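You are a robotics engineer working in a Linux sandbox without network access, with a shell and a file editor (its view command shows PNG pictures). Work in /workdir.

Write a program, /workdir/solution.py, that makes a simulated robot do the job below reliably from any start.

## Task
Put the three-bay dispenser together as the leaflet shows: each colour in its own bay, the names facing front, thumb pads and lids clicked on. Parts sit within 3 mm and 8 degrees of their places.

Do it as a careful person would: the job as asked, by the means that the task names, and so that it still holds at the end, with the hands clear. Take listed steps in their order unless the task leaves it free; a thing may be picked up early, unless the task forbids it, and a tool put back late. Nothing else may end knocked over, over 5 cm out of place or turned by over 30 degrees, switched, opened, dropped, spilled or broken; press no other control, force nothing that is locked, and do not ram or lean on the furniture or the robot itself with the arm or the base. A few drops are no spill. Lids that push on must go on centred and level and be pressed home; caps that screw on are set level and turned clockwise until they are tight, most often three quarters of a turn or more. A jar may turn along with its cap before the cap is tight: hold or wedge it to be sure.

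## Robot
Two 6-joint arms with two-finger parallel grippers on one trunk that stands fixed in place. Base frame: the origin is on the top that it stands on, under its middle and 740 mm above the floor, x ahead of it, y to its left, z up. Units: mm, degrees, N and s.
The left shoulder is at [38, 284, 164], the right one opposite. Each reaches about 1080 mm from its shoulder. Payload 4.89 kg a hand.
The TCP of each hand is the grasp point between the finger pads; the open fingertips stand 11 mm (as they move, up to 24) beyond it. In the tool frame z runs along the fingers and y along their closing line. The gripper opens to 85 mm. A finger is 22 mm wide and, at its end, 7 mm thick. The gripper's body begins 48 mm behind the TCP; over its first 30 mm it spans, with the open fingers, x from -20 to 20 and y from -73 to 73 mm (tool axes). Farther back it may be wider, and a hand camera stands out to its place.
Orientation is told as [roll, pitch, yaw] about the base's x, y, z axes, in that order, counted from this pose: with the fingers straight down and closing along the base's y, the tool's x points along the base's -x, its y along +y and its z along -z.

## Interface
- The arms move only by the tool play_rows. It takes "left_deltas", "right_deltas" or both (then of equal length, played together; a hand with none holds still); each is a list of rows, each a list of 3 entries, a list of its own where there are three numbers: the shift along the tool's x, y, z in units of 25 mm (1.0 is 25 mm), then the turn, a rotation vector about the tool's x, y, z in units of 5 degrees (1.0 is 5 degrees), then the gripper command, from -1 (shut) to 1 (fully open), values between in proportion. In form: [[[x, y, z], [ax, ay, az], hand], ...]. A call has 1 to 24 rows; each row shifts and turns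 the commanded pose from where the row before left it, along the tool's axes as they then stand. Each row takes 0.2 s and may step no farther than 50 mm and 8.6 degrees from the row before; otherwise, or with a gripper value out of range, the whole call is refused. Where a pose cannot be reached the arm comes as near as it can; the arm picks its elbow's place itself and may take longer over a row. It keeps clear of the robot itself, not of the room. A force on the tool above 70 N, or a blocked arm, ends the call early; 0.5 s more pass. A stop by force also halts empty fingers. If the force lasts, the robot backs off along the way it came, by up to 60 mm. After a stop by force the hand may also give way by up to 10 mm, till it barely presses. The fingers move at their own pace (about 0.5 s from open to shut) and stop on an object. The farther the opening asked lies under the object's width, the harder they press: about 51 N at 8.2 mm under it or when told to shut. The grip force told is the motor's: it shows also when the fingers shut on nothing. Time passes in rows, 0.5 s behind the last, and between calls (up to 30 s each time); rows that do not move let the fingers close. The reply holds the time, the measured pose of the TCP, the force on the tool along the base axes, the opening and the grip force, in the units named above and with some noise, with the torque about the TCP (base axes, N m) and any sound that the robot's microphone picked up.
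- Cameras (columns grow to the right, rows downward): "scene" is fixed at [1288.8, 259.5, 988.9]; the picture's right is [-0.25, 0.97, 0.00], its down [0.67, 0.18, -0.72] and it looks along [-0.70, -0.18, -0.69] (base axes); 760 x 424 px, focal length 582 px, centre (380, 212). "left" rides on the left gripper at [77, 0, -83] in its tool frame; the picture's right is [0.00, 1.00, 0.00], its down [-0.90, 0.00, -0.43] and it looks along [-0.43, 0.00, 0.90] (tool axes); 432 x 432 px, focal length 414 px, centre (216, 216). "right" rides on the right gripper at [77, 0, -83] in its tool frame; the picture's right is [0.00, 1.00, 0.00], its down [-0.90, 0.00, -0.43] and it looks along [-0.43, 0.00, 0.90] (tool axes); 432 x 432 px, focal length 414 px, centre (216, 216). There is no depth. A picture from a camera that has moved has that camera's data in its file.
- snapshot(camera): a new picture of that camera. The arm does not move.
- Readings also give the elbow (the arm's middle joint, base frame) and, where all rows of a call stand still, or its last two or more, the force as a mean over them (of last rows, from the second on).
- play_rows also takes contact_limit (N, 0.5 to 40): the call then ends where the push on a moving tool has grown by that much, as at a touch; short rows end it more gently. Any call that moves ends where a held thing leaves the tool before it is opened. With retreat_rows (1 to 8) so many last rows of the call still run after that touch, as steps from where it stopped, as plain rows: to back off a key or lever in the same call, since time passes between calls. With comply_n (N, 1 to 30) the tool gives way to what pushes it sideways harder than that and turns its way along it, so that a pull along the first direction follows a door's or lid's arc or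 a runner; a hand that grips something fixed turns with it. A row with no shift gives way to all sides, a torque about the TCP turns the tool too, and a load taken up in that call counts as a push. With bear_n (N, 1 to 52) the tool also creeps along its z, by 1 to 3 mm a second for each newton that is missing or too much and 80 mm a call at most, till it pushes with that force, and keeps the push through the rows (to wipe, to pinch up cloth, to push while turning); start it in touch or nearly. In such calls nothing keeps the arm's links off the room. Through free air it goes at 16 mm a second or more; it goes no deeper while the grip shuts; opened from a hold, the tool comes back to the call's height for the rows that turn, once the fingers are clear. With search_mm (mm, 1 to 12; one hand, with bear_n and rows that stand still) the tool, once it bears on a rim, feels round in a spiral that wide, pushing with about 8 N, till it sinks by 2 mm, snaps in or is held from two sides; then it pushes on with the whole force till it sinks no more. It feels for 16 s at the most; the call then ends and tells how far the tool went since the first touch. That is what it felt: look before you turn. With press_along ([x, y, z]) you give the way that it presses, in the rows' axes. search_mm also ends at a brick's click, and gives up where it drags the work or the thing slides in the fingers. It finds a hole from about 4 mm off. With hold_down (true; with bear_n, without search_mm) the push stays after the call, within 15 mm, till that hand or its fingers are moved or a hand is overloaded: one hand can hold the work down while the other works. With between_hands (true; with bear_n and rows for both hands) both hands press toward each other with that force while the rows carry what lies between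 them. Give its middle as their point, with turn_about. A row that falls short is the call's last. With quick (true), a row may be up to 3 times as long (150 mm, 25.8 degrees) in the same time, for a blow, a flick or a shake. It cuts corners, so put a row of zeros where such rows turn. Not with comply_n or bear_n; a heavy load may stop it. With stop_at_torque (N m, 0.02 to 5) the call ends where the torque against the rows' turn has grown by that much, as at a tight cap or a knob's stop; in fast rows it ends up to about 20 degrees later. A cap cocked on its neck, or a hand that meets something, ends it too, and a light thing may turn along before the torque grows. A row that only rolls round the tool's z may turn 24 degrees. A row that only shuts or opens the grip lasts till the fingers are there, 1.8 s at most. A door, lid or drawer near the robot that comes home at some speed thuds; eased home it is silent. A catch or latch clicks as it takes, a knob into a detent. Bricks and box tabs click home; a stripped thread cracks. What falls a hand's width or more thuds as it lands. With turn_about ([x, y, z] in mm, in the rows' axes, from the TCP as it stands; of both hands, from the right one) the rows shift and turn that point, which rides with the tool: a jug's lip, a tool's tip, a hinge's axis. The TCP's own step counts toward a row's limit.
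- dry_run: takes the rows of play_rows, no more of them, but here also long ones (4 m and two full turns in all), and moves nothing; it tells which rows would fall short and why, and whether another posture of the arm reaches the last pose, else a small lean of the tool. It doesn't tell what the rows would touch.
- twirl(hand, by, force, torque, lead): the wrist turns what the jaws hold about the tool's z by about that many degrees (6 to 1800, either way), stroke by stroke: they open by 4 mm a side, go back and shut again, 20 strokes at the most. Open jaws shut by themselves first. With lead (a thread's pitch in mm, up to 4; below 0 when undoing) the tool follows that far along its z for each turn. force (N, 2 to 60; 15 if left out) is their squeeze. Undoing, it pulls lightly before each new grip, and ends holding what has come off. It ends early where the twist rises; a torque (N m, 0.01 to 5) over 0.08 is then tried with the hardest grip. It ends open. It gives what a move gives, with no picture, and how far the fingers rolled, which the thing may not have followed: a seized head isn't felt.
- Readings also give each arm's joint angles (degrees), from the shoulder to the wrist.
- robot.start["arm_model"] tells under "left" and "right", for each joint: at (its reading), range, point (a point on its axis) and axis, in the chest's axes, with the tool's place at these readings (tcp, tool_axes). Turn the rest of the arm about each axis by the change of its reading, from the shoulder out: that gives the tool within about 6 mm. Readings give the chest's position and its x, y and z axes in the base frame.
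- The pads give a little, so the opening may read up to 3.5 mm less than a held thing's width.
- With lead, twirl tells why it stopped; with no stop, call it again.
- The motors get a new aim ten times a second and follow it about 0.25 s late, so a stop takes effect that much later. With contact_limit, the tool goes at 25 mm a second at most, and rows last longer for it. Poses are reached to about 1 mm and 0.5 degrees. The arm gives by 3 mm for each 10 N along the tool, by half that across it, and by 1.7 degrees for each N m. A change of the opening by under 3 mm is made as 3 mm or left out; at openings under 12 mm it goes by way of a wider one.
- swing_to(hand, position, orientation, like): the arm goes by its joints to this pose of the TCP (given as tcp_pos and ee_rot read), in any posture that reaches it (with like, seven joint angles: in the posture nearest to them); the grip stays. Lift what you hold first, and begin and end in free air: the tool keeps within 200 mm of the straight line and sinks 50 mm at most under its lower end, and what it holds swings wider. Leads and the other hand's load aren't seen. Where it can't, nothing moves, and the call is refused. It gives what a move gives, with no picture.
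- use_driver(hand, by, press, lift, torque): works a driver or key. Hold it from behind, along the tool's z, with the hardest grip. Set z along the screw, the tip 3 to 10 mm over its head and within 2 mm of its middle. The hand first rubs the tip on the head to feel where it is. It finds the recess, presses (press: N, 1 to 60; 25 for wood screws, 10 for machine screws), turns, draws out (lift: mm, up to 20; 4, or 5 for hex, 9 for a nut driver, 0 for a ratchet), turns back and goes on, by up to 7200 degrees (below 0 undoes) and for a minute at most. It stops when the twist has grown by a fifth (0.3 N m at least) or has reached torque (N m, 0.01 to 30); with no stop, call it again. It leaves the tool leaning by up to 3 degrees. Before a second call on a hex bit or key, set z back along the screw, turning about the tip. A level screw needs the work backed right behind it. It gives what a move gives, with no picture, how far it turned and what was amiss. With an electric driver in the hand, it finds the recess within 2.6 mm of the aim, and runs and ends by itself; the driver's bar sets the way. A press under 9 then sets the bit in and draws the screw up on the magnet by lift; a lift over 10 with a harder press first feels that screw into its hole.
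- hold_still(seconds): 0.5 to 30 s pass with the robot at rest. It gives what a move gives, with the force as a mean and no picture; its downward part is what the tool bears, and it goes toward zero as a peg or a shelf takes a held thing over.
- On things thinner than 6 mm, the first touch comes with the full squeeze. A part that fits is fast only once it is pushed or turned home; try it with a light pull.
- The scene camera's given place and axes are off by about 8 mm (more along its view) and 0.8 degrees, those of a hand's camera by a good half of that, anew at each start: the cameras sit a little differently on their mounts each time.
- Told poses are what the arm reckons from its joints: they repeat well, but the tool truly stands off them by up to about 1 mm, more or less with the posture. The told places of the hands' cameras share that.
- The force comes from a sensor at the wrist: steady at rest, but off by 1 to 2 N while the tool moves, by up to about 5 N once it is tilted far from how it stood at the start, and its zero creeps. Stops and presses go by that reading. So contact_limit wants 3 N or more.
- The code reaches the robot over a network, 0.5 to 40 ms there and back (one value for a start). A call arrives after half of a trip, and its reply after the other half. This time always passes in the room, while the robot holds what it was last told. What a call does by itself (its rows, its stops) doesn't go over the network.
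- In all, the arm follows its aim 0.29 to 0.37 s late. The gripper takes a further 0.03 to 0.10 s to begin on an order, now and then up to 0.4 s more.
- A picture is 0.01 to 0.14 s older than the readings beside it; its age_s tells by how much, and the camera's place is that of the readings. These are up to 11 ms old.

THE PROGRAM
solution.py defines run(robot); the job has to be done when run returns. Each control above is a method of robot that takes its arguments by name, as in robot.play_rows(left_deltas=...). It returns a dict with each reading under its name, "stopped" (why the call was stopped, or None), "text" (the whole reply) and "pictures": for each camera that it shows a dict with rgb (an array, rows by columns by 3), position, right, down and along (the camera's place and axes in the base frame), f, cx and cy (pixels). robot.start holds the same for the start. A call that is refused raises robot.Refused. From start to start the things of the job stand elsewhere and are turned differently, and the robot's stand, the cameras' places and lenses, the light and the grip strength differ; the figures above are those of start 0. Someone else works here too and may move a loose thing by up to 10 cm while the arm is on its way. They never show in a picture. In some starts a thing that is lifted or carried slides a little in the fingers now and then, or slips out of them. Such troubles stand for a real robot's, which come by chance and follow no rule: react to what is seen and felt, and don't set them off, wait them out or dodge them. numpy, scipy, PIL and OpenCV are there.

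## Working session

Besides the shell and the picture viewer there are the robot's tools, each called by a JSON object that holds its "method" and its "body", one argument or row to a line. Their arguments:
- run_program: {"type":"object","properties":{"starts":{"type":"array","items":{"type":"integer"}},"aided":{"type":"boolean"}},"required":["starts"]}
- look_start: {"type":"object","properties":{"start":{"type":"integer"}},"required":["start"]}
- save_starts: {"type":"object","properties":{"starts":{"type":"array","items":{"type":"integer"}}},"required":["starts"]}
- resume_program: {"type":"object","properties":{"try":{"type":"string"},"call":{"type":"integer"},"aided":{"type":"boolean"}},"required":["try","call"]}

Start 0 reads:
t: 0.0
left_tcp_pos: [519.9, 210.2, 355.2]
left_ee_rot: [0.0, 0.0, -0.1]
left_ft_force: [-0.1, -0.1, -0.1]
left_ft_torque: [0.02, -0.01, 0.0]
left_gripper_width: 85.1
left_gripper_force: 0.0
left_joint angles: [9.1, -0.6, 0.0, 89.4, 88.8, 90.0, 9.1]
left_elbow: [55.1, 414.0, 588.9]
right_tcp_pos: [512.6, -227.1, 285.8]
right_ee_rot: [0.0, 0.0, 0.0]
right_ft_force: [0.2, 0.0, 0.0]
right_ft_torque: [0.0, 0.02, 0.0]
right_gripper_width: 85.1
right_gripper_force: 0.0
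right_joint angles: [7.3, -1.8, 0.0, 100.8, 98.9, 90.0, 7.3]
right_elbow: [46.1, -415.2, 588.9]
chest position: [0.1, -0.2, 164.0]
chest axes: [[1.0, -0.0002, 0.0], [0.0002, 1.0, 0.0], [0.0, 0.0, 1.0]]
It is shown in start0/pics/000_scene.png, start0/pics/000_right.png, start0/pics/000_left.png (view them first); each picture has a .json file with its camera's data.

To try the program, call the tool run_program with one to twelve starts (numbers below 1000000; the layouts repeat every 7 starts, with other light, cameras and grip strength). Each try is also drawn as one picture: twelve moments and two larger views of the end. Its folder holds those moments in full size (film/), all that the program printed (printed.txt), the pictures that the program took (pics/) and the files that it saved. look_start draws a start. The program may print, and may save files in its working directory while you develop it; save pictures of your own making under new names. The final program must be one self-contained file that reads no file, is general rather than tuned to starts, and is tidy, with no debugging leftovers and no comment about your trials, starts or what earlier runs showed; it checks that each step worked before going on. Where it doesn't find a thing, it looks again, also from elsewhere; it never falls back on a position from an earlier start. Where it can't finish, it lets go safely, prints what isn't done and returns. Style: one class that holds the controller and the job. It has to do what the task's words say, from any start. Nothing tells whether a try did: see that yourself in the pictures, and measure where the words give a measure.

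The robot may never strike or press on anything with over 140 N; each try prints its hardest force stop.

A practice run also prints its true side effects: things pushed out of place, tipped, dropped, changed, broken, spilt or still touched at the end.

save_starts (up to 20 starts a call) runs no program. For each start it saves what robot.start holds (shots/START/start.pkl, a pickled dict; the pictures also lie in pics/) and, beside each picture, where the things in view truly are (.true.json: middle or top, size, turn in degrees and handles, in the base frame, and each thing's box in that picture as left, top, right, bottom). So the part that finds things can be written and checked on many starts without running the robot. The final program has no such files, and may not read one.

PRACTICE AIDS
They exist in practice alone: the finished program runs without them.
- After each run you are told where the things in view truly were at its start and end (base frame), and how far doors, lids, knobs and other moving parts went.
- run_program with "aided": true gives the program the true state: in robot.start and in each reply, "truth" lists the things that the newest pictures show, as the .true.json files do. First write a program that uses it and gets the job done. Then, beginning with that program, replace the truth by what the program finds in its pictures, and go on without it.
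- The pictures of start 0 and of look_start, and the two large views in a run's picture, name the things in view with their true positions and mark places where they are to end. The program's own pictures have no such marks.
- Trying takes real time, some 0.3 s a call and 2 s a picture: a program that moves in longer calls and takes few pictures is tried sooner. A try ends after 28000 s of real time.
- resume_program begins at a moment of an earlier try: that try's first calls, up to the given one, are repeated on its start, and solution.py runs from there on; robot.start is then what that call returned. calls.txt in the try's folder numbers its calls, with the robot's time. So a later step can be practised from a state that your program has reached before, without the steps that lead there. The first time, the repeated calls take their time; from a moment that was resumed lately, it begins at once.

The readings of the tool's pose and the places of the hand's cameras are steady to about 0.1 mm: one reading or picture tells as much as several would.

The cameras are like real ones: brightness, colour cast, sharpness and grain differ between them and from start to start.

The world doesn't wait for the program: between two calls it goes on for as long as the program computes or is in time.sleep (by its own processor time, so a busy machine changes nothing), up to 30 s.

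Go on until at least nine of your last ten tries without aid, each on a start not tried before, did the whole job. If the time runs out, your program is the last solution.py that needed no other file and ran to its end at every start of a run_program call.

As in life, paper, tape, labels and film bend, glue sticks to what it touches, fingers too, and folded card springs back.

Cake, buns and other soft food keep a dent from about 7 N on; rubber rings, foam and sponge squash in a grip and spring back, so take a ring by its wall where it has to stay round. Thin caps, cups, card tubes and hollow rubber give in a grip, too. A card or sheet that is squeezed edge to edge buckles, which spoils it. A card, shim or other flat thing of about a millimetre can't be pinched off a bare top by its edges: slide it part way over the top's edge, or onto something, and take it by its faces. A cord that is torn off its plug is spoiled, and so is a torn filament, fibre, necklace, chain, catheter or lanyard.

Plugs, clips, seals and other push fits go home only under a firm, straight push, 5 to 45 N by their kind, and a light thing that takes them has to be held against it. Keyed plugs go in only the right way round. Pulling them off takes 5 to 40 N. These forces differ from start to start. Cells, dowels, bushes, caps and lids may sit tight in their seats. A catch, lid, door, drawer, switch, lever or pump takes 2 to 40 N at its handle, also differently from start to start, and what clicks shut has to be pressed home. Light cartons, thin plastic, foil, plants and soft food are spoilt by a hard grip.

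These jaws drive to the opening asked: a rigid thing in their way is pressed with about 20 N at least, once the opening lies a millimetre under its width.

```bash
cd /workdir; ls -laR . | head -50; nproc; free -g; python3 -c "import sys, numpy, scipy, cv2, PIL; print(sys.version, numpy.__version__, scipy.__version__, cv2.__version__, PIL.__version__)"
```

```text
.:
total 16
drwxr-xr-x  4 agent agent 4096 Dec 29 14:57 .
drwxr-xr-x 22 root  root  4096 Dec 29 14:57 ..
drwxr-xr-x  2 agent agent 4096 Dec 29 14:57 pics
drwxr-xr-x  3 agent agent 4096 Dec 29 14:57 start0

./pics:
total 8
drwxr-xr-x 2 agent agent 4096 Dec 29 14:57 .
drwxr-xr-x 4 agent agent 4096 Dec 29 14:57 ..

./start0:
total 12
drwxr-xr-x 3 agent agent 4096 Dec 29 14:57 .
drwxr-xr-x 4 agent agent 4096 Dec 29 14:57 ..
drwxr-xr-x 2 agent agent 4096 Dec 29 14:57 pics

./start0/pics:
total 1048
drwxr-xr-x 2 agent agent   4096 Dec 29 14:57 .
drwxr-xr-x 3 agent agent   4096 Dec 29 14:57 ..
-rw-r--r-- 1 agent agent    193 Jan  1  1970 000_left.json
-rw-r--r-- 1 agent agent 286643 Jan  1  1970 000_left.png
-rw-r--r-- 1 agent agent    195 Jan  1  1970 000_right.json
-rw-r--r-- 1 agent agent 236005 Jan  1  1970 000_right.png
-rw-r--r-- 1 agent agent    194 Jan  1  1970 000_scene.json
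-rw-r--r-- 1 agent agent 526427 Jan  1  1970 000_scene.png
2
               total        used        free      shared  buff/cache   available
Mem:               3           0           3           0           0           3
Swap:              0           0           0
3.13.15 (main, Aug  5 2026, 12:25:43) [GCC 15.3.0] 2.3.5 1.16.1 4.12.0 12.3.0
```

View /workdir/start0/pics/000_scene.png

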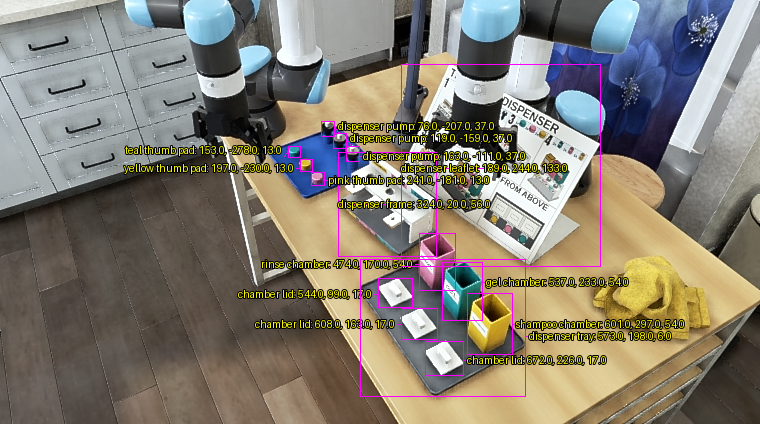

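View /workdir/start0/pics/000_right.png

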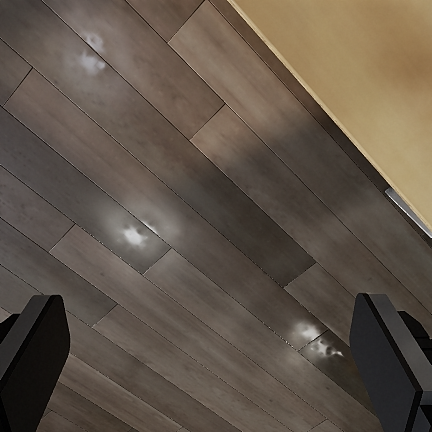

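View /workdir/start0/pics/000_left.png

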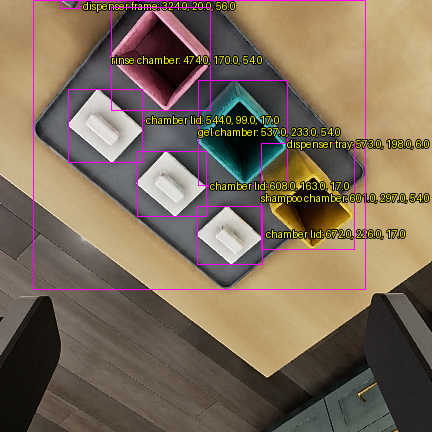

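{"method": "save_starts", "body": {
  "starts": [0,1,2,3,4,5,6,7,8,9,10,11,12,13]
}}

```text
shots/0: start.pkl, pics/000_scene.true.json, pics/000_right.true.json, pics/000_left.true.json
shots/1: start.pkl, pics/000_scene.true.json, pics/000_right.true.json, pics/000_left.true.json
shots/2: start.pkl, pics/000_scene.true.json, pics/000_right.true.json, pics/000_left.true.json
shots/3: start.pkl, pics/000_scene.true.json, pics/000_right.true.json, pics/000_left.true.json
shots/4: start.pkl, pics/000_scene.true.json, pics/000_right.true.json, pics/000_left.true.json
shots/5: start.pkl, pics/000_scene.true.json, pics/000_right.true.json, pics/000_left.true.json
shots/6: start.pkl, pics/000_scene.true.json, pics/000_right.true.json, pics/000_left.true.json
shots/7: start.pkl, pics/000_scene.true.json, pics/000_right.true.json, pics/000_left.true.json
shots/8: start.pkl, pics/000_scene.true.json, pics/000_right.true.json, pics/000_left.true.json
shots/9: start.pkl, pics/000_scene.true.json, pics/000_right.true.json, pics/000_left.true.json
shots/10: start.pkl, pics/000_scene.true.json, pics/000_right.true.json, pics/000_left.true.json
shots/11: start.pkl, pics/000_scene.true.json, pics/000_right.true.json, pics/000_left.true.json
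shots/12: start.pkl, pics/000_scene.true.json, pics/000_right.true.json, pics/000_left.true.json
shots/13: start.pkl, pics/000_scene.true.json, pics/000_right.true.json, pics/000_left.true.json
```

```bash
cd /workdir; cat start0/pics/*.json; ls -R shots | head -40
```

```text
{"position": [443.1, 208.9, 437.2], "right": [0.0029, 1.0, -0.0008], "down": [0.9032, -0.0022, 0.4292], "along": [0.4292, -0.002, -0.9032], "f": 413.7, "cx": 216.0, "cy": 216.0, "age_s": 0.023}{"position": [435.9, -227.3, 368.0], "right": [0.0022, 1.0, -0.0001], "down": [0.9034, -0.0019, 0.4288], "along": [0.4288, -0.0011, -0.9034], "f": 413.7, "cx": 216.0, "cy": 216.0, "age_s": 0.012}{"position": [1288.8, 259.5, 988.9], "right": [-0.254, 0.9672, 0.0], "down": [0.6683, 0.1755, -0.7229], "along": [-0.6992, -0.1836, -0.691], "f": 582.5, "cx": 380.0, "cy": 212.0, "age_s": 0.045}shots:
0
1
10
11
12
13
2
3
4
5
6
7
8
9

shots/0:
pics
start.pkl

shots/0/pics:
000_left.json
000_left.png
000_left.true.json
000_right.json
000_right.png
000_right.true.json
000_scene.json
000_scene.png
000_scene.true.json

shots/1:
pics
start.pkl

shots/1/pics:
000_left.json
000_left.png
000_left.true.json
000_right.json
```

```bash
cd /workdir; cat shots/0/pics/000_scene.true.json; echo; python3 -c "
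import pickle
s=pickle.load(open('shots/0/start.pkl','rb'))
for k,v in s.items():
    if k!='pictures': print(k, v)
for k,v in s['pictures'].items(): print(k,{a:(b if a!='rgb' else b.shape) for a,b in v.items()})
"
python3 -c "
from PIL import Image
ims=[Image.open(f'/workdir/shots/{i}/pics/000_scene.png') for i in range(8)]
W,H=ims[0].size
o=Image.new('RGB',(W*2,H*4))
for i,m in enumerate(ims): o.paste(m,((i%2)*W,(i//2)*H))
o.save('/tmp/all.png')
Image.open('/workdir/shots/0/pics/000_scene.png').crop((250,50,630,410)).resize((1520,1440),Image.LANCZOS).save('/tmp/z.png')
"
```

```text
{"time_s": 0.0, "things": [{"name": "dispenser frame", "centre": [324.0, 20.0, 56.0], "size": [230.0, 115.0, 112.0], "yaw": 55.0, "tilt": 0, "foot_top_z": [0.0, 112.0], "box": [338, 152, 436, 256]}, {"name": "dispenser pump", "centre": [76.0, -207.0, 37.0], "size": [34.0, 34.0, 66.0], "yaw": 48.0, "tilt": 0, "foot_top_z": [4.0, 70.0], "box": [321, 121, 334, 136]}, {"name": "shampoo chamber", "centre": [601.0, 297.0, 54.0], "size": [58.0, 50.0, 100.0], "yaw": 45.0, "tilt": 0, "foot_top_z": [4.0, 104.0], "box": [467, 293, 512, 354]}, {"name": "dispenser pump", "centre": [119.0, -159.0, 37.0], "size": [34.0, 34.0, 66.0], "yaw": 48.0, "tilt": 0, "foot_top_z": [4.0, 70.0], "box": [333, 133, 346, 148]}, {"name": "rinse chamber", "centre": [474.0, 170.0, 54.0], "size": [58.0, 50.0, 100.0], "yaw": 45.0, "tilt": 0, "foot_top_z": [4.0, 104.0], "box": [419, 233, 455, 290]}, {"name": "dispenser pump", "centre": [163.0, -111.0, 37.0], "size": [34.0, 34.0, 66.0], "yaw": 48.0, "tilt": 0, "foot_top_z": [4.0, 70.0], "box": [346, 146, 359, 161]}, {"name": "gel chamber", "centre": [537.0, 233.0, 54.0], "size": [58.0, 50.0, 100.0], "yaw": 45.0, "tilt": 0, "foot_top_z": [4.0, 104.0], "box": [442, 262, 482, 320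]}, {"name": "chamber lid", "centre": [544.0, 99.0, 17.0], "size": [58.0, 50.0, 25.0], "yaw": 45.0, "tilt": 0, "foot_top_z": [4.0, 29.0], "box": [378, 278, 412, 307]}, {"name": "yellow thumb pad", "centre": [197.0, -230.0, 13.0], "size": [30.0, 30.0, 17.0], "yaw": 48.0, "tilt": 0, "foot_top_z": [4.0, 21.0], "box": [300, 159, 312, 171]}, {"name": "chamber lid", "centre": [608.0, 163.0, 17.0], "size": [58.0, 50.0, 25.0], "yaw": 45.0, "tilt": 0, "foot_top_z": [4.0, 29.0], "box": [401, 308, 437, 339]}, {"name": "pink thumb pad", "centre": [241.0, -181.0, 13.0], "size": [30.0, 30.0, 17.0], "yaw": 48.0, "tilt": 0, "foot_top_z": [4.0, 21.0], "box": [311, 172, 324, 185]}, {"name": "chamber lid", "centre": [672.0, 226.0, 17.0], "size": [58.0, 50.0, 25.0], "yaw": 45.0, "tilt": 0, "foot_top_z": [4.0, 29.0], "box": [425, 341, 463, 375]}, {"name": "teal thumb pad", "centre": [153.0, -278.0, 13.0], "size": [30.0, 30.0, 17.0], "yaw": 48.0, "tilt": 0, "foot_top_z": [4.0, 21.0], "box": [288, 146, 300, 157]}, {"name": "dispenser tray", "centre": [573.0, 198.0, 6.0], "size": [290.0, 220.0, 11.0], "yaw": 45.0, "tilt": 0, "foot_top_z": [0.0, 11.0], "box": [360, 259, 525, 396]}, {"name": "dispenser leaflet", "centre": [189.0, 244.0, 133.0], "size": [420.0, 193.0, 265.0], "yaw": 56.0, "tilt": 0, "foot_top_z": [0.0, 265.0], "box": [401, 64, 600, 266]}]}
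stopped None
text t: 0.0
left_tcp_pos: [519.9, 210.2, 355.2]
left_ee_rot: [0.0, 0.0, -0.1]
left_ft_force: [-0.1, -0.1, -0.1]
left_ft_torque: [0.02, -0.01, 0.0]
left_gripper_width: 85.1
left_gripper_force: 0.0
left_joint angles: [9.1, -0.6, 0.0, 89.4, 88.8, 90.0, 9.1]
left_elbow: [55.1, 414.0, 588.9]
right_tcp_pos: [512.6, -227.1, 285.8]
right_ee_rot: [0.0, 0.0, 0.0]
right_ft_force: [0.2, 0.0, 0.0]
right_ft_torque: [0.0, 0.02, 0.0]
right_gripper_width: 85.1
right_gripper_force: 0.0
right_joint angles: [7.3, -1.8, 0.0, 100.8, 98.9, 90.0, 7.3]
right_elbow: [46.1, -415.2, 588.9]
chest position: [0.1, -0.2, 164.0]
chest axes: [[1.0, -0.0002, 0.0], [0.0002, 1.0, 0.0], [0.0, 0.0, 1.0]]
t 0.0
left_tcp_pos [519.9, 210.2, 355.2]
left_ee_rot [0.0, 0.0, -0.1]
left_ft_force [-0.1, -0.1, -0.1]
left_ft_torque [0.02, -0.01, 0.0]
left_gripper_width 85.1
left_gripper_force 0.0
left_joint angles [9.1, -0.6, 0.0, 89.4, 88.8, 90.0, 9.1]
left_elbow [55.1, 414.0, 588.9]
right_tcp_pos [512.6, -227.1, 285.8]
right_ee_rot [0.0, 0.0, 0.0]
right_ft_force [0.2, 0.0, 0.0]
right_ft_torque [0.0, 0.02, 0.0]
right_gripper_width 85.1
right_gripper_force 0.0
right_joint angles [7.3, -1.8, 0.0, 100.8, 98.9, 90.0, 7.3]
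right_elbow [46.1, -415.2, 588.9]
chest position [0.1, -0.2, 164.0]
chest axes [[1.0, -0.0002, 0.0], [0.0002, 1.0, 0.0], [0.0, 0.0, 1.0]]
arm_model {'left': {'at': [9.13, -0.61, 0.01, 89.39, 88.76, 89.97, 9.09], 'range': [[-170.0, 170.0], [-95.0, 112.0], [0.0, 0.0], [2.0, 164.0], [-66.0, 273.0], [-170.0, 170.0], [-175.0, 175.0]], 'point': [[60.0, 420.0, 0.0], [38.1, 283.7, 0.0], [38.1, 283.7, 0.0], [54.4, 413.8, 425.0], [441.4, 351.7, 433.4], [421.2, 226.3, 433.4], [519.9, 210.4, 333.4]], 'axis': [[0.0, 0.0, -1.0], [0.1586, 0.9873, 0.0], [0.0, 0.0, 0.0], [0.1586, 0.9873, 0.0], [-0.1586, -0.9873, 0.0], [0.9873, -0.1586, -0.0003], [0.0003, 0.0004, 1.0]], 'slides': [False, False, False, False, False, False, False], 'tcp': [519.9, 210.3, 191.3], 'tool_axes': [[-1.0, 0.0007, 0.0003], [0.0007, 1.0, -0.0004], [-0.0003, -0.0004, -1.0]]}, 'right': {'at': [7.28, -1.83, 0.0, 100.78, 98.91, 89.99, 7.29], 'range': [[-170.0, 170.0], [-95.0, 112.0], [0.0, 0.0], [2.0, 164.0], [-66.0, 273.0], [-170.0, 170.0], [-175.0, 175.0]], 'point': [[60.0, -420.0, 0.0], [42.5, -283.1, 0.0], [42.5, -283.1, 0.0], [45.7, -414.8, 424.8], [429.8, -365.7, 363.8], [413.7, -239.7, 363.8], [512.8, -227.0, 263.7]], 'axis': [[0.0, 0.0, 1.0], [-0.1268, 0.9919, 0.0], [0.0, 0.0, 0.0], [-0.1268, 0.9919, 0.0], [0.1268, -0.9919, 0.0], [-0.9919, -0.1268, 0.0008], [-0.0008, 0.0001, -1.0]], 'slides': [False, False, False, False, False, False, False], 'tcp': [512.7, -227.0, 121.7], 'tool_axes': [[-1.0, 0.0002, 0.0008], [0.0002, 1.0, 0.0001], [-0.0008, 0.0001, -1.0]]}}
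scene {'position': array([1288.8,  259.5,  988.9]), 'right': array([-0.254 ,  0.9672,  0.    ]), 'down': array([ 0.6683,  0.1755, -0.7229]), 'along': array([-0.6992, -0.1836, -0.691 ]), 'f': 582.5, 'cx': 380.0, 'cy': 212.0, 'age_s': 0.045, 'rgb': (424, 760, 3)}
right {'position': array([ 435.9, -227.3,  368. ]), 'right': array([ 2.2e-03,  1.0e+00, -1.0e-04]), 'down': array([ 0.9034, -0.0019,  0.4288]), 'along': array([ 0.4288, -0.0011, -0.9034]), 'f': 413.7, 'cx': 216.0, 'cy': 216.0, 'age_s': 0.012, 'rgb': (432, 432, 3)}
left {'position': array([443.1, 208.9, 437.2]), 'right': array([ 2.9e-03,  1.0e+00, -8.0e-04]), 'down': array([ 0.9032, -0.0022,  0.4292]), 'along': array([ 0.4292, -0.002 , -0.9032]), 'f': 413.7, 'cx': 216.0, 'cy': 216.0, 'age_s': 0.023, 'rgb': (432, 432, 3)}
```

View /tmp/all.png

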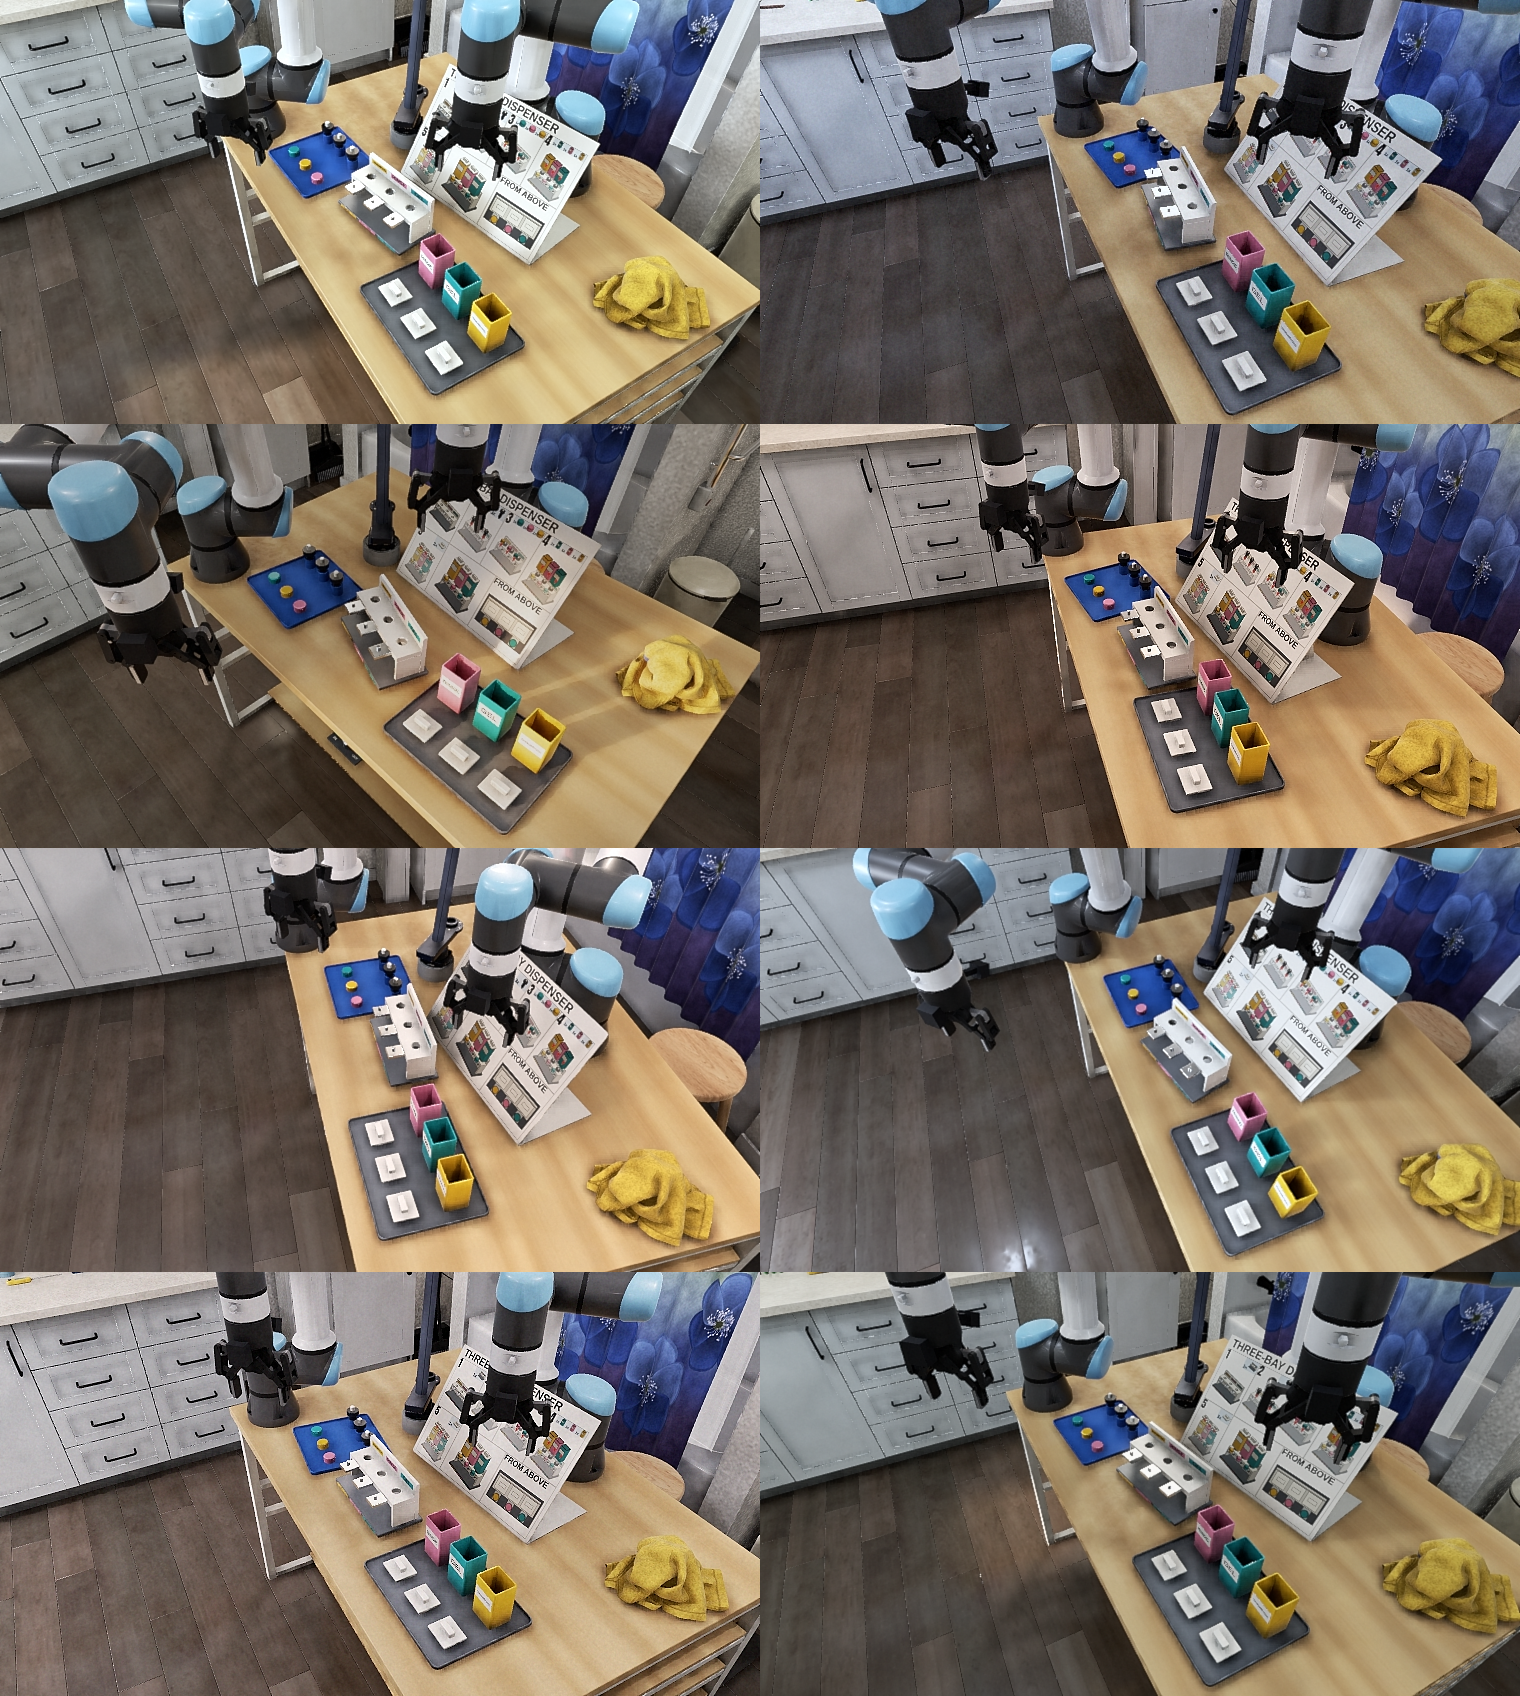

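View /tmp/z.png

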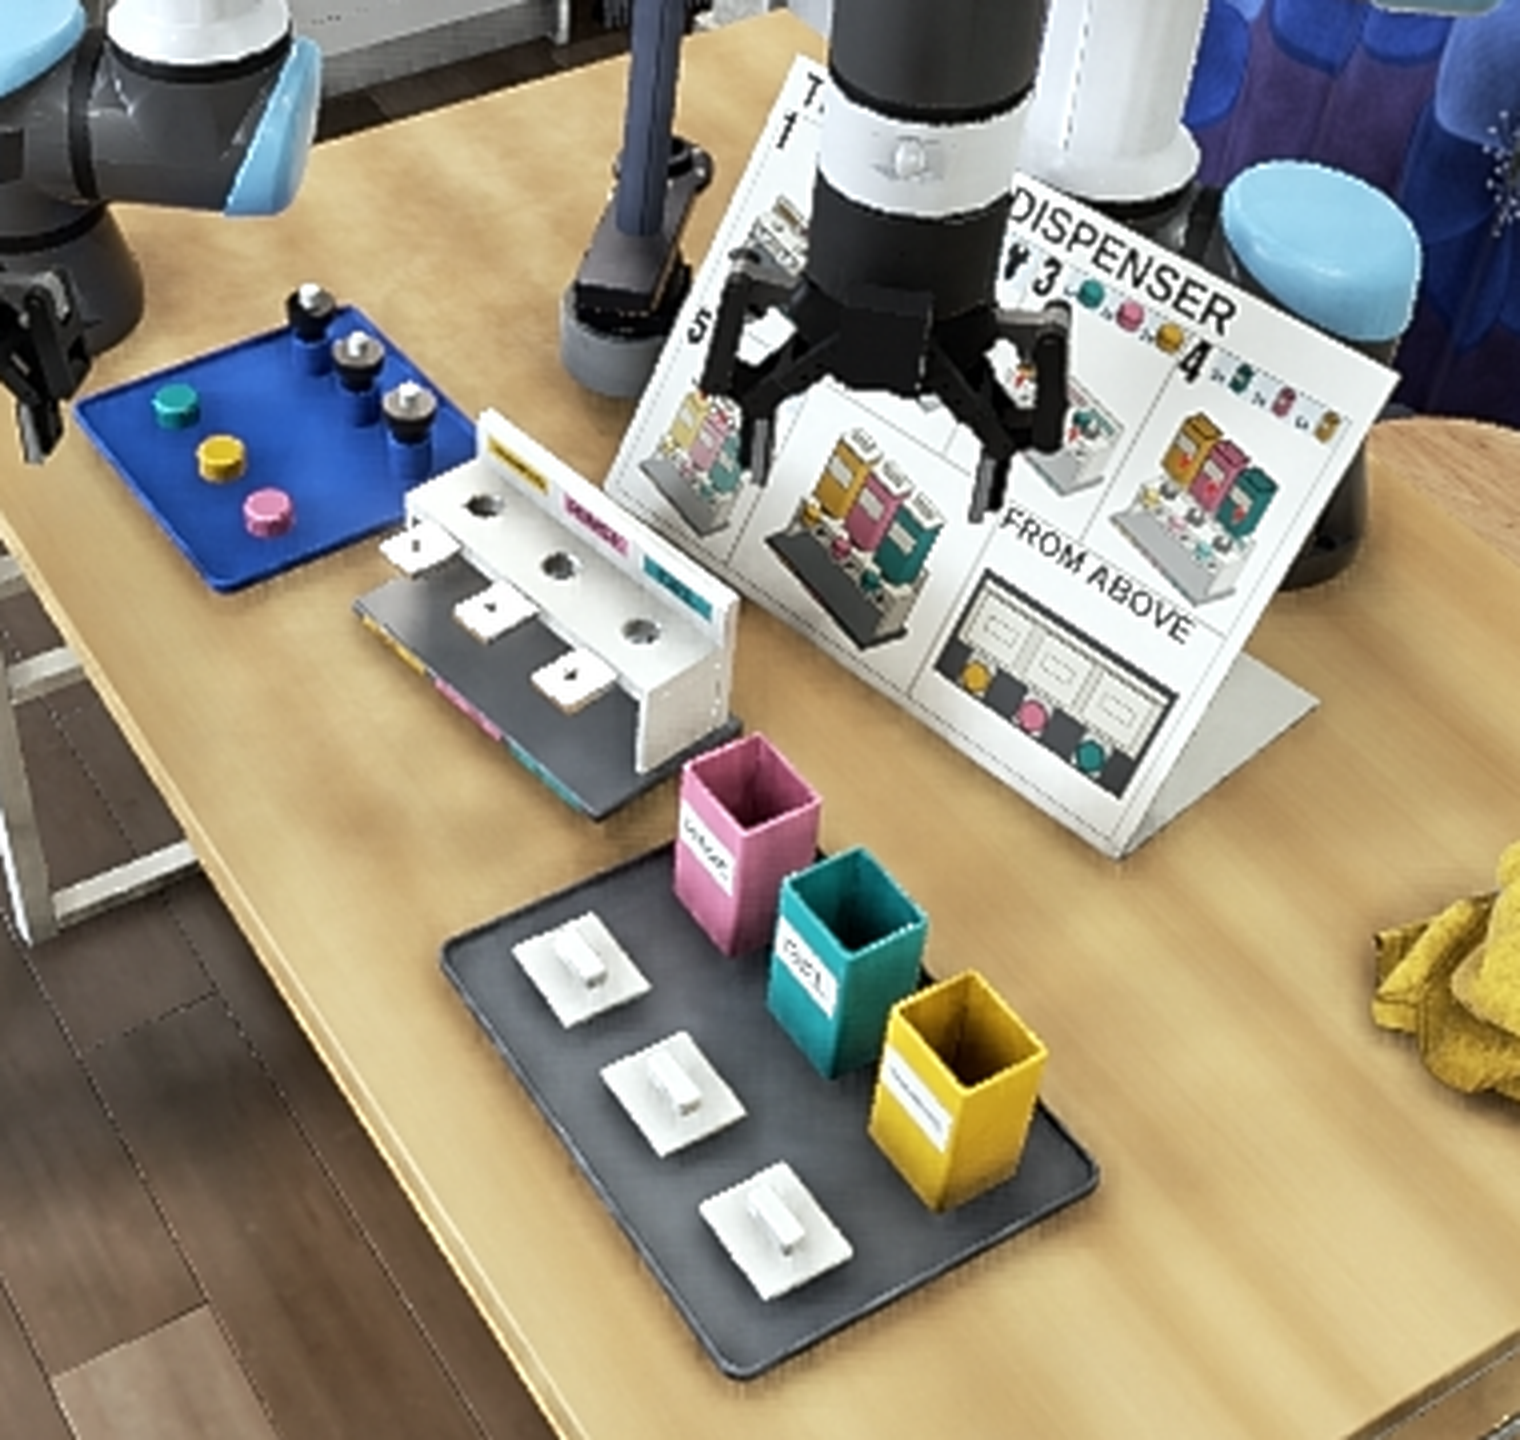

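```bash
cd /workdir; python3 -c "
import json,pickle,numpy as np
for i in range(14):
    t=json.load(open(f'shots/{i}/pics/000_scene.true.json'))['things']
    s=pickle.load(open(f'shots/{i}/start.pkl','rb'))
    fr=[x for x in t if x['name']=='dispenser frame'][0]
    a=np.radians(fr['yaw']);R=np.array([[np.cos(a),np.sin(a)],[-np.sin(a),np.cos(a)]])
    print('START',i, 'L',s['left_tcp_pos'],s['left_ee_rot'],'R',s['right_tcp_pos'],s['right_ee_rot'], s['pictures']['scene']['position'], s['pictures']['scene']['f'], s['pictures']['left']['f'], s['chest position'])
    if i<8:
      for x in sorted(t,key=lambda x:x['name']):
        print('   ',x['name'],x['centre'],x['size'],x['yaw'],x['tilt'], (R@(np.array(x['centre'][:2])-fr['centre'][:2])).round(0), {k:v for k,v in x.items() if k not in ('name','centre','size','yaw','tilt','foot_top_z','box')})
"

```

```text
START 0 L [519.9, 210.2, 355.2] [0.0, 0.0, -0.1] R [512.6, -227.1, 285.8] [0.0, 0.0, 0.0] [1288.8  259.5  988.9] 582.5 413.7 [0.1, -0.2, 164.0]
    chamber lid [544.0, 99.0, 17.0] [58.0, 50.0, 25.0] 45.0 0 [ 191. -135.] {}
    chamber lid [608.0, 163.0, 17.0] [58.0, 50.0, 25.0] 45.0 0 [ 280. -151.] {}
    chamber lid [672.0, 226.0, 17.0] [58.0, 50.0, 25.0] 45.0 0 [ 368. -167.] {}
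    dispenser frame [324.0, 20.0, 56.0] [230.0, 115.0, 112.0] 55.0 0 [0. 0.] {}
    dispenser leaflet [189.0, 244.0, 133.0] [420.0, 193.0, 265.0] 56.0 0 [106. 239.] {}
    dispenser pump [76.0, -207.0, 37.0] [34.0, 34.0, 66.0] 48.0 0 [-328.   73.] {}
    dispenser pump [119.0, -159.0, 37.0] [34.0, 34.0, 66.0] 48.0 0 [-264.   65.] {}
    dispenser pump [163.0, -111.0, 37.0] [34.0, 34.0, 66.0] 48.0 0 [-200.   57.] {}
    dispenser tray [573.0, 198.0, 6.0] [290.0, 220.0, 11.0] 45.0 0 [ 289. -102.] {}
    gel chamber [537.0, 233.0, 54.0] [58.0, 50.0, 100.0] 45.0 0 [297. -52.] {}
    pink thumb pad [241.0, -181.0, 13.0] [30.0, 30.0, 17.0] 48.0 0 [-212.  -47.] {}
    rinse chamber [474.0, 170.0, 54.0] [58.0, 50.0, 100.0] 45.0 0 [209. -37.] {}
    shampoo chamber [601.0, 297.0, 54.0] [58.0, 50.0, 100.0] 45.0 0 [386. -68.] {}
    teal thumb pad [153.0, -278.0, 13.0] [30.0, 30.0, 17.0] 48.0 0 [-342.  -31.] {}
    yellow thumb pad [197.0, -230.0, 13.0] [30.0, 30.0, 17.0] 48.0 0 [-278.  -39.] {}
START 1 L [515.6, 220.3, 322.9] [0.0, 0.1, 0.0] R [653.3, -281.6, 271.8] [0.0, 0.0, 0.0] [1103.9  234.8  707. ] 461.8 413.7 [0.1, -0.0, 163.9]
    chamber lid [544.0, 99.0, 17.0] [58.0, 50.0, 25.0] 45.0 0 [237. -33.] {}
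    chamber lid [608.0, 163.0, 17.0] [58.0, 50.0, 25.0] 45.0 0 [327. -18.] {}
    chamber lid [672.0, 226.0, 17.0] [58.0, 50.0, 25.0] 45.0 0 [415.  -5.] {}
    dispenser frame [333.0, -14.0, 56.0] [230.0, 115.0, 112.0] 36.0 0 [0. 0.] {}
    dispenser leaflet [207.0, 257.0, 133.0] [420.0, 193.0, 265.0] 44.0 0 [ 57. 293.] {}
    dispenser pump [65.0, -211.0, 37.0] [34.0, 34.0, 66.0] 51.0 0 [-333.   -2.] {}
    dispenser pump [106.0, -161.0, 37.0] [34.0, 34.0, 66.0] 51.0 0 [-270.   15.] {}
    dispenser pump [147.0, -110.0, 37.0] [34.0, 34.0, 66.0] 51.0 0 [-207.   32.] {}
    dispenser tray [573.0, 198.0, 6.0] [290.0, 220.0, 11.0] 45.0 0 [319.  30.] {}
    gel chamber [537.0, 233.0, 54.0] [58.0, 50.0, 100.0] 45.0 0 [310.  80.] {}
    pink thumb pad [229.0, -176.0, 13.0] [30.0, 30.0, 17.0] 51.0 0 [-179.  -70.] {}
    rinse chamber [474.0, 170.0, 54.0] [58.0, 50.0, 100.0] 45.0 0 [222.  66.] {}
    shampoo chamber [601.0, 297.0, 54.0] [58.0, 50.0, 100.0] 45.0 0 [400.  94.] {}
    teal thumb pad [146.0, -277.0, 13.0] [30.0, 30.0, 17.0] 51.0 0 [-306. -103.] {}
    yellow thumb pad [188.0, -227.0, 13.0] [30.0, 30.0, 17.0] 51.0 0 [-243.  -87.] {}
START 2 L [370.1, 117.9, 342.0] [0.0, 0.0, 0.0] R [653.5, -281.8, 272.4] [0.1, 0.0, -0.1] [1077.7    2.9  797. ] 493.7 413.7 [0.0, -0.1, 164.0]
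    chamber lid [553.0, 89.0, 17.0] [58.0, 50.0, 25.0] 46.0 0 [230. -14.] {}
    chamber lid [616.0, 153.0, 17.0] [58.0, 50.0, 25.0] 46.0 0 [314.  19.] {}
    chamber lid [679.0, 217.0, 17.0] [58.0, 50.0, 25.0] 46.0 0 [397.  52.] {}
    dispenser frame [337.0, 8.0, 56.0] [230.0, 115.0, 112.0] 24.0 0 [0. 0.] {}
    dispenser leaflet [177.0, 245.0, 133.0] [420.0, 193.0, 265.0] 38.0 0 [-50. 282.] {}
    dispenser pump [57.0, -184.0, 37.0] [34.0, 34.0, 66.0] 37.0 0 [-334.  -62.] {}
    dispenser pump [109.0, -145.0, 37.0] [34.0, 34.0, 66.0] 37.0 0 [-271.  -47.] {}
    dispenser pump [161.0, -106.0, 37.0] [34.0, 34.0, 66.0] 37.0 0 [-207.  -33.] {}
    dispenser tray [580.0, 188.0, 6.0] [290.0, 220.0, 11.0] 46.0 0 [295.  66.] {}
    gel chamber [544.0, 223.0, 54.0] [58.0, 50.0, 100.0] 46.0 0 [277. 112.] {}
    pink thumb pad [224.0, -190.0, 13.0] [30.0, 30.0, 17.0] 37.0 0 [-184. -135.] {}
    rinse chamber [481.0, 159.0, 54.0] [58.0, 50.0, 100.0] 46.0 0 [193.  79.] {}
    shampoo chamber [608.0, 287.0, 54.0] [58.0, 50.0, 100.0] 46.0 0 [361. 145.] {}
    teal thumb pad [121.0, -268.0, 13.0] [30.0, 30.0, 17.0] 37.0 0 [-310. -164.] {}
    yellow thumb pad [173.0, -229.0, 13.0] [30.0, 30.0, 17.0] 37.0 0 [-246. -150.] {}
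START 3 L [467.3, 308.4, 352.5] [-0.1, 0.0, -0.1] R [541.2, -146.6, 302.4] [0.1, -0.1, 0.1] [1288.3  549.8  888.2] 582.5 413.7 [-0.1, -0.0, 164.0]
    chamber lid [531.0, 186.0, 17.0] [58.0, 50.0, 25.0] 44.0 0 [190. -47.] {}
    chamber lid [596.0, 248.0, 17.0] [58.0, 50.0, 25.0] 44.0 0 [280. -55.] {}
    chamber lid [661.0, 310.0, 17.0] [58.0, 50.0, 25.0] 44.0 0 [369. -63.] {}
    dispenser frame [371.0, 73.0, 56.0] [230.0, 115.0, 112.0] 49.0 0 [0. 0.] {}
    dispenser leaflet [201.0, 248.0, 133.0] [420.0, 193.0, 265.0] 56.0 0 [ 21. 243.] {}
    dispenser pump [107.0, -164.0, 37.0] [34.0, 34.0, 66.0] 56.0 0 [-352.   44.] {}
    dispenser pump [144.0, -111.0, 37.0] [34.0, 34.0, 66.0] 56.0 0 [-288.   51.] {}
    dispenser pump [180.0, -57.0, 37.0] [34.0, 34.0, 66.0] 56.0 0 [-223.   59.] {}
    dispenser tray [561.0, 284.0, 6.0] [290.0, 220.0, 11.0] 44.0 0 [284.  -5.] {}
    gel chamber [526.0, 320.0, 54.0] [58.0, 50.0, 100.0] 44.0 0 [288.  45.] {}
    pink thumb pad [267.0, -116.0, 13.0] [30.0, 30.0, 17.0] 56.0 0 [-211.  -46.] {}
    rinse chamber [461.0, 258.0, 54.0] [58.0, 50.0, 100.0] 44.0 0 [199.  53.] {}
    shampoo chamber [591.0, 382.0, 54.0] [58.0, 50.0, 100.0] 44.0 0 [378.  37.] {}
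    teal thumb pad [194.0, -223.0, 13.0] [30.0, 30.0, 17.0] 56.0 0 [-340.  -61.] {}
    yellow thumb pad [231.0, -170.0, 13.0] [30.0, 30.0, 17.0] 56.0 0 [-275.  -54.] {}
START 4 L [463.6, 314.9, 308.7] [-0.1, 0.0, -0.1] R [471.0, -58.9, 375.7] [0.0, 0.1, 0.0] [1179.6  551.2 1012.8] 582.5 413.7 [0.1, 0.1, 163.9]
    chamber lid [560.0, 157.0, 17.0] [58.0, 50.0, 25.0] 45.0 0 [ 238. -112.] {}
    chamber lid [624.0, 221.0, 17.0] [58.0, 50.0, 25.0] 45.0 0 [ 329. -110.] {}
    chamber lid [687.0, 285.0, 17.0] [58.0, 50.0, 25.0] 45.0 0 [ 418. -108.] {}
    dispenser frame [311.0, 72.0, 56.0] [230.0, 115.0, 112.0] 44.0 0 [0. 0.] {}
    dispenser leaflet [240.0, 300.0, 133.0] [420.0, 193.0, 265.0] 56.0 0 [107. 213.] {}
    dispenser pump [65.0, -128.0, 37.0] [34.0, 34.0, 66.0] 45.0 0 [-316.   27.] {}
    dispenser pump [111.0, -82.0, 37.0] [34.0, 34.0, 66.0] 45.0 0 [-251.   28.] {}
    dispenser pump [157.0, -37.0, 37.0] [34.0, 34.0, 66.0] 45.0 0 [-186.   29.] {}
    dispenser tray [588.0, 256.0, 6.0] [290.0, 220.0, 11.0] 45.0 0 [327. -60.] {}
    gel chamber [552.0, 291.0, 54.0] [58.0, 50.0, 100.0] 45.0 0 [325. -10.] {}
    pink thumb pad [231.0, -111.0, 13.0] [30.0, 30.0, 17.0] 45.0 0 [-185.  -76.] {}
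    rinse chamber [489.0, 227.0, 54.0] [58.0, 50.0, 100.0] 45.0 0 [236. -12.] {}
    shampoo chamber [616.0, 356.0, 54.0] [58.0, 50.0, 100.0] 45.0 0 [417.  -8.] {}
    teal thumb pad [138.0, -203.0, 13.0] [30.0, 30.0, 17.0] 45.0 0 [-315.  -78.] {}
    yellow thumb pad [185.0, -157.0, 13.0] [30.0, 30.0, 17.0] 45.0 0 [-250.  -77.] {}
START 5 L [330.2, 205.2, 350.4] [0.0, -0.1, 0.0] R [654.0, -282.1, 271.9] [0.0, 0.0, -0.1] [988.  234.3 880.1] 433.0 413.7 [-0.1, 0.1, 164.0]
    chamber lid [544.0, 170.0, 17.0] [58.0, 50.0, 25.0] 45.0 0 [207. -97.] {}
    chamber lid [608.0, 233.0, 17.0] [58.0, 50.0, 25.0] 45.0 0 [ 295. -116.] {}
    chamber lid [672.0, 297.0, 17.0] [58.0, 50.0, 25.0] 45.0 0 [ 383. -135.] {}
    dispenser frame [350.0, 49.0, 56.0] [230.0, 115.0, 112.0] 57.0 0 [0. 0.] {}
    dispenser leaflet [146.0, 238.0, 133.0] [420.0, 193.0, 265.0] 53.0 0 [ 47. 274.] {}
    dispenser pump [70.0, -138.0, 37.0] [34.0, 34.0, 66.0] 45.0 0 [-309.  133.] {}
    dispenser pump [116.0, -92.0, 37.0] [34.0, 34.0, 66.0] 45.0 0 [-246.  119.] {}
    dispenser pump [162.0, -46.0, 37.0] [34.0, 34.0, 66.0] 45.0 0 [-182.  106.] {}
    dispenser tray [573.0, 269.0, 6.0] [290.0, 220.0, 11.0] 45.0 0 [306. -67.] {}
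    gel chamber [537.0, 304.0, 54.0] [58.0, 50.0, 100.0] 45.0 0 [316. -18.] {}
    pink thumb pad [236.0, -120.0, 13.0] [30.0, 30.0, 17.0] 45.0 0 [-204.    4.] {}
    rinse chamber [474.0, 240.0, 54.0] [58.0, 50.0, 100.0] 45.0 0 [228.   0.] {}
    shampoo chamber [601.0, 368.0, 54.0] [58.0, 50.0, 100.0] 45.0 0 [404. -37.] {}
    teal thumb pad [144.0, -212.0, 13.0] [30.0, 30.0, 17.0] 45.0 0 [-331.   31.] {}
    yellow thumb pad [190.0, -166.0, 13.0] [30.0, 30.0, 17.0] 45.0 0 [-267.   17.] {}
START 6 L [495.5, 261.7, 326.3] [-0.1, 0.0, -0.1] R [535.1, -169.2, 372.7] [0.1, 0.0, -0.1] [1338.6  325.1  912.5] 582.5 413.7 [0.1, 0.2, 164.0]
    chamber lid [544.0, 99.0, 17.0] [58.0, 50.0, 25.0] 45.0 0 [222. -62.] {}
    chamber lid [608.0, 163.0, 17.0] [58.0, 50.0, 25.0] 45.0 0 [313. -62.] {}
    chamber lid [672.0, 226.0, 17.0] [58.0, 50.0, 25.0] 45.0 0 [402. -63.] {}
    dispenser frame [343.0, -14.0, 56.0] [230.0, 115.0, 112.0] 45.0 0 [0. 0.] {}
    dispenser leaflet [181.0, 237.0, 133.0] [420.0, 193.0, 265.0] 51.0 0 [ 63. 292.] {}
    dispenser pump [62.0, -175.0, 37.0] [34.0, 34.0, 66.0] 37.0 0 [-313.   85.] {}
    dispenser pump [114.0, -136.0, 37.0] [34.0, 34.0, 66.0] 37.0 0 [-248.   76.] {}
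    dispenser pump [166.0, -96.0, 37.0] [34.0, 34.0, 66.0] 37.0 0 [-183.   67.] {}
    dispenser tray [573.0, 198.0, 6.0] [290.0, 220.0, 11.0] 45.0 0 [313. -13.] {}
    gel chamber [537.0, 233.0, 54.0] [58.0, 50.0, 100.0] 45.0 0 [312.  37.] {}
    pink thumb pad [229.0, -180.0, 13.0] [30.0, 30.0, 17.0] 37.0 0 [-198.  -37.] {}
    rinse chamber [474.0, 170.0, 54.0] [58.0, 50.0, 100.0] 45.0 0 [223.  37.] {}
    shampoo chamber [601.0, 297.0, 54.0] [58.0, 50.0, 100.0] 45.0 0 [402.  37.] {}
    teal thumb pad [125.0, -258.0, 13.0] [30.0, 30.0, 17.0] 37.0 0 [-327.  -18.] {}
    yellow thumb pad [177.0, -219.0, 13.0] [30.0, 30.0, 17.0] 37.0 0 [-262.  -28.] {}
START 7 L [530.7, 275.9, 347.6] [0.0, 0.0, 0.0] R [553.1, -280.5, 335.0] [0.0, 0.0, 0.0] [1053.8  204.2  739.1] 439.3 413.7 [-0.0, 0.0, 164.0]
    chamber lid [544.0, 99.0, 17.0] [58.0, 50.0, 25.0] 45.0 0 [ 191. -135.] {}
    chamber lid [608.0, 163.0, 17.0] [58.0, 50.0, 25.0] 45.0 0 [ 280. -151.] {}
    chamber lid [672.0, 226.0, 17.0] [58.0, 50.0, 25.0] 45.0 0 [ 368. -167.] {}
    dispenser frame [324.0, 20.0, 56.0] [230.0, 115.0, 112.0] 55.0 0 [0. 0.] {}
    dispenser leaflet [189.0, 244.0, 133.0] [420.0, 193.0, 265.0] 56.0 0 [106. 239.] {}
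    dispenser pump [76.0, -207.0, 37.0] [34.0, 34.0, 66.0] 48.0 0 [-328.   73.] {}
    dispenser pump [119.0, -159.0, 37.0] [34.0, 34.0, 66.0] 48.0 0 [-264.   65.] {}
    dispenser pump [163.0, -111.0, 37.0] [34.0, 34.0, 66.0] 48.0 0 [-200.   57.] {}
    dispenser tray [573.0, 198.0, 6.0] [290.0, 220.0, 11.0] 45.0 0 [ 289. -102.] {}
    gel chamber [537.0, 233.0, 54.0] [58.0, 50.0, 100.0] 45.0 0 [297. -52.] {}
    pink thumb pad [241.0, -181.0, 13.0] [30.0, 30.0, 17.0] 48.0 0 [-212.  -47.] {}
    rinse chamber [474.0, 170.0, 54.0] [58.0, 50.0, 100.0] 45.0 0 [209. -37.] {}
    shampoo chamber [601.0, 297.0, 54.0] [58.0, 50.0, 100.0] 45.0 0 [386. -68.] {}
    teal thumb pad [153.0, -278.0, 13.0] [30.0, 30.0, 17.0] 48.0 0 [-342.  -31.] {}
    yellow thumb pad [197.0, -230.0, 13.0] [30.0, 30.0, 17.0] 48.0 0 [-278.  -39.] {}
START 8 L [521.7, 206.4, 378.5] [0.0, 0.0, 0.0] R [653.2, -282.1, 271.7] [0.0, 0.0, -0.1] [1169.9  -50.8  705. ] 556.1 413.7 [-0.1, -0.1, 163.9]
START 9 L [353.2, 161.9, 284.2] [0.0, -0.2, 0.0] R [653.1, -281.7, 283.3] [0.0, 0.0, 0.0] [955.3  68.  897.8] 445.0 413.7 [-0.0, -0.1, 164.0]
START 10 L [483.9, 284.8, 279.7] [-0.1, -0.1, 0.0] R [550.1, -109.7, 275.2] [0.1, 0.0, -0.1] [1182.1  400.3 1081.1] 582.5 413.7 [0.0, 0.0, 164.0]
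START 11 L [527.1, 282.3, 311.1] [0.0, 0.0, 0.0] R [545.3, -133.2, 313.7] [0.1, -0.1, 0.0] [1111.3  290.9  676.3] 455.9 413.7 [-0.1, 0.1, 163.9]
START 12 L [330.9, 203.6, 290.2] [0.0, 0.0, 0.0] R [652.4, -281.5, 290.5] [0.0, 0.1, 0.0] [1161.   302.6  662.3] 483.8 413.7 [-0.1, 0.2, 164.1]
START 13 L [498.1, 258.3, 376.6] [0.0, 0.0, 0.0] R [529.8, -183.7, 332.5] [0.1, 0.0, 0.0] [1030.8  393.1  648.3] 447.3 413.7 [-0.0, -0.2, 163.9]
```

{"method": "look_start", "body": {
  "start": 2
}}

```text
t: 0.0
left_tcp_pos: [370.1, 117.9, 342.0]
left_ee_rot: [0.0, 0.0, 0.0]
left_ft_force: [0.1, -0.1, 0.0]
left_ft_torque: [0.0, 0.0, 0.01]
left_gripper_width: 85.1
left_gripper_force: 0.0
left_joint angles: [26.2, -10.9, 0.0, 100.5, 89.6, 90.0, 26.2]
left_elbow: [-15.0, 449.0, 581.1]
right_tcp_pos: [653.5, -281.8, 272.4]
right_ee_rot: [0.1, 0.0, -0.1]
right_ft_force: [0.2, 0.0, 0.2]
right_ft_torque: [0.0, 0.02, 0.0]
right_gripper_width: 85.1
right_gripper_force: 0.0
right_joint angles: [0.3, 14.6, 0.0, 84.4, 99.0, 89.9, 0.4]
right_elbow: [166.8, -411.9, 575.1]
chest position: [0.0, -0.1, 164.0]
chest axes: [[1.0, 0.0, 0.0], [0.0, 1.0, 0.0], [0.0, 0.0, 1.0]]
pictures: runs/002_start2/pics/000_scene.png, runs/002_start2/pics/000_right.png, runs/002_start2/pics/000_left.png
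```

View /workdir/runs/002_start2/pics/000_scene.png

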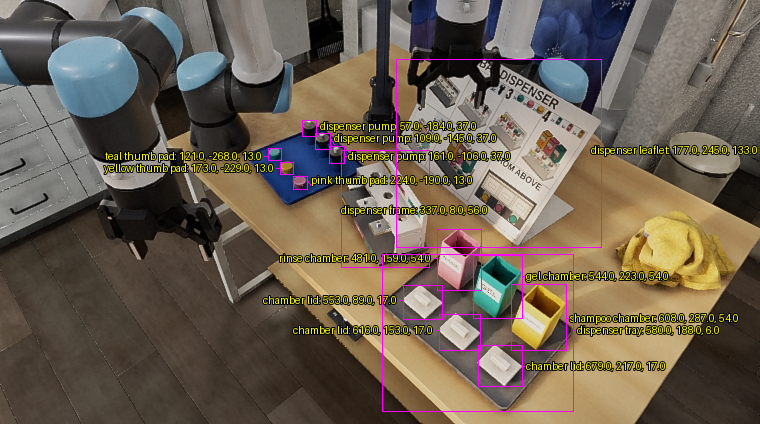

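```bash
cd /workdir; python3 -c "
from PIL import Image
o=Image.new('RGB',(432*4,432*4))
k=0
for i in range(14):
    m=Image.open(f'/workdir/shots/{i}/pics/000_left.png'); o.paste(m,((k%4)*432,(k//4)*432)); k+=1
for i in (4,10):
    m=Image.open(f'/workdir/shots/{i}/pics/000_right.png'); o.paste(m,((k%4)*432,(k//4)*432)); k+=1
o.save('/tmp/all.png')
"
```

```text
(no output)
```

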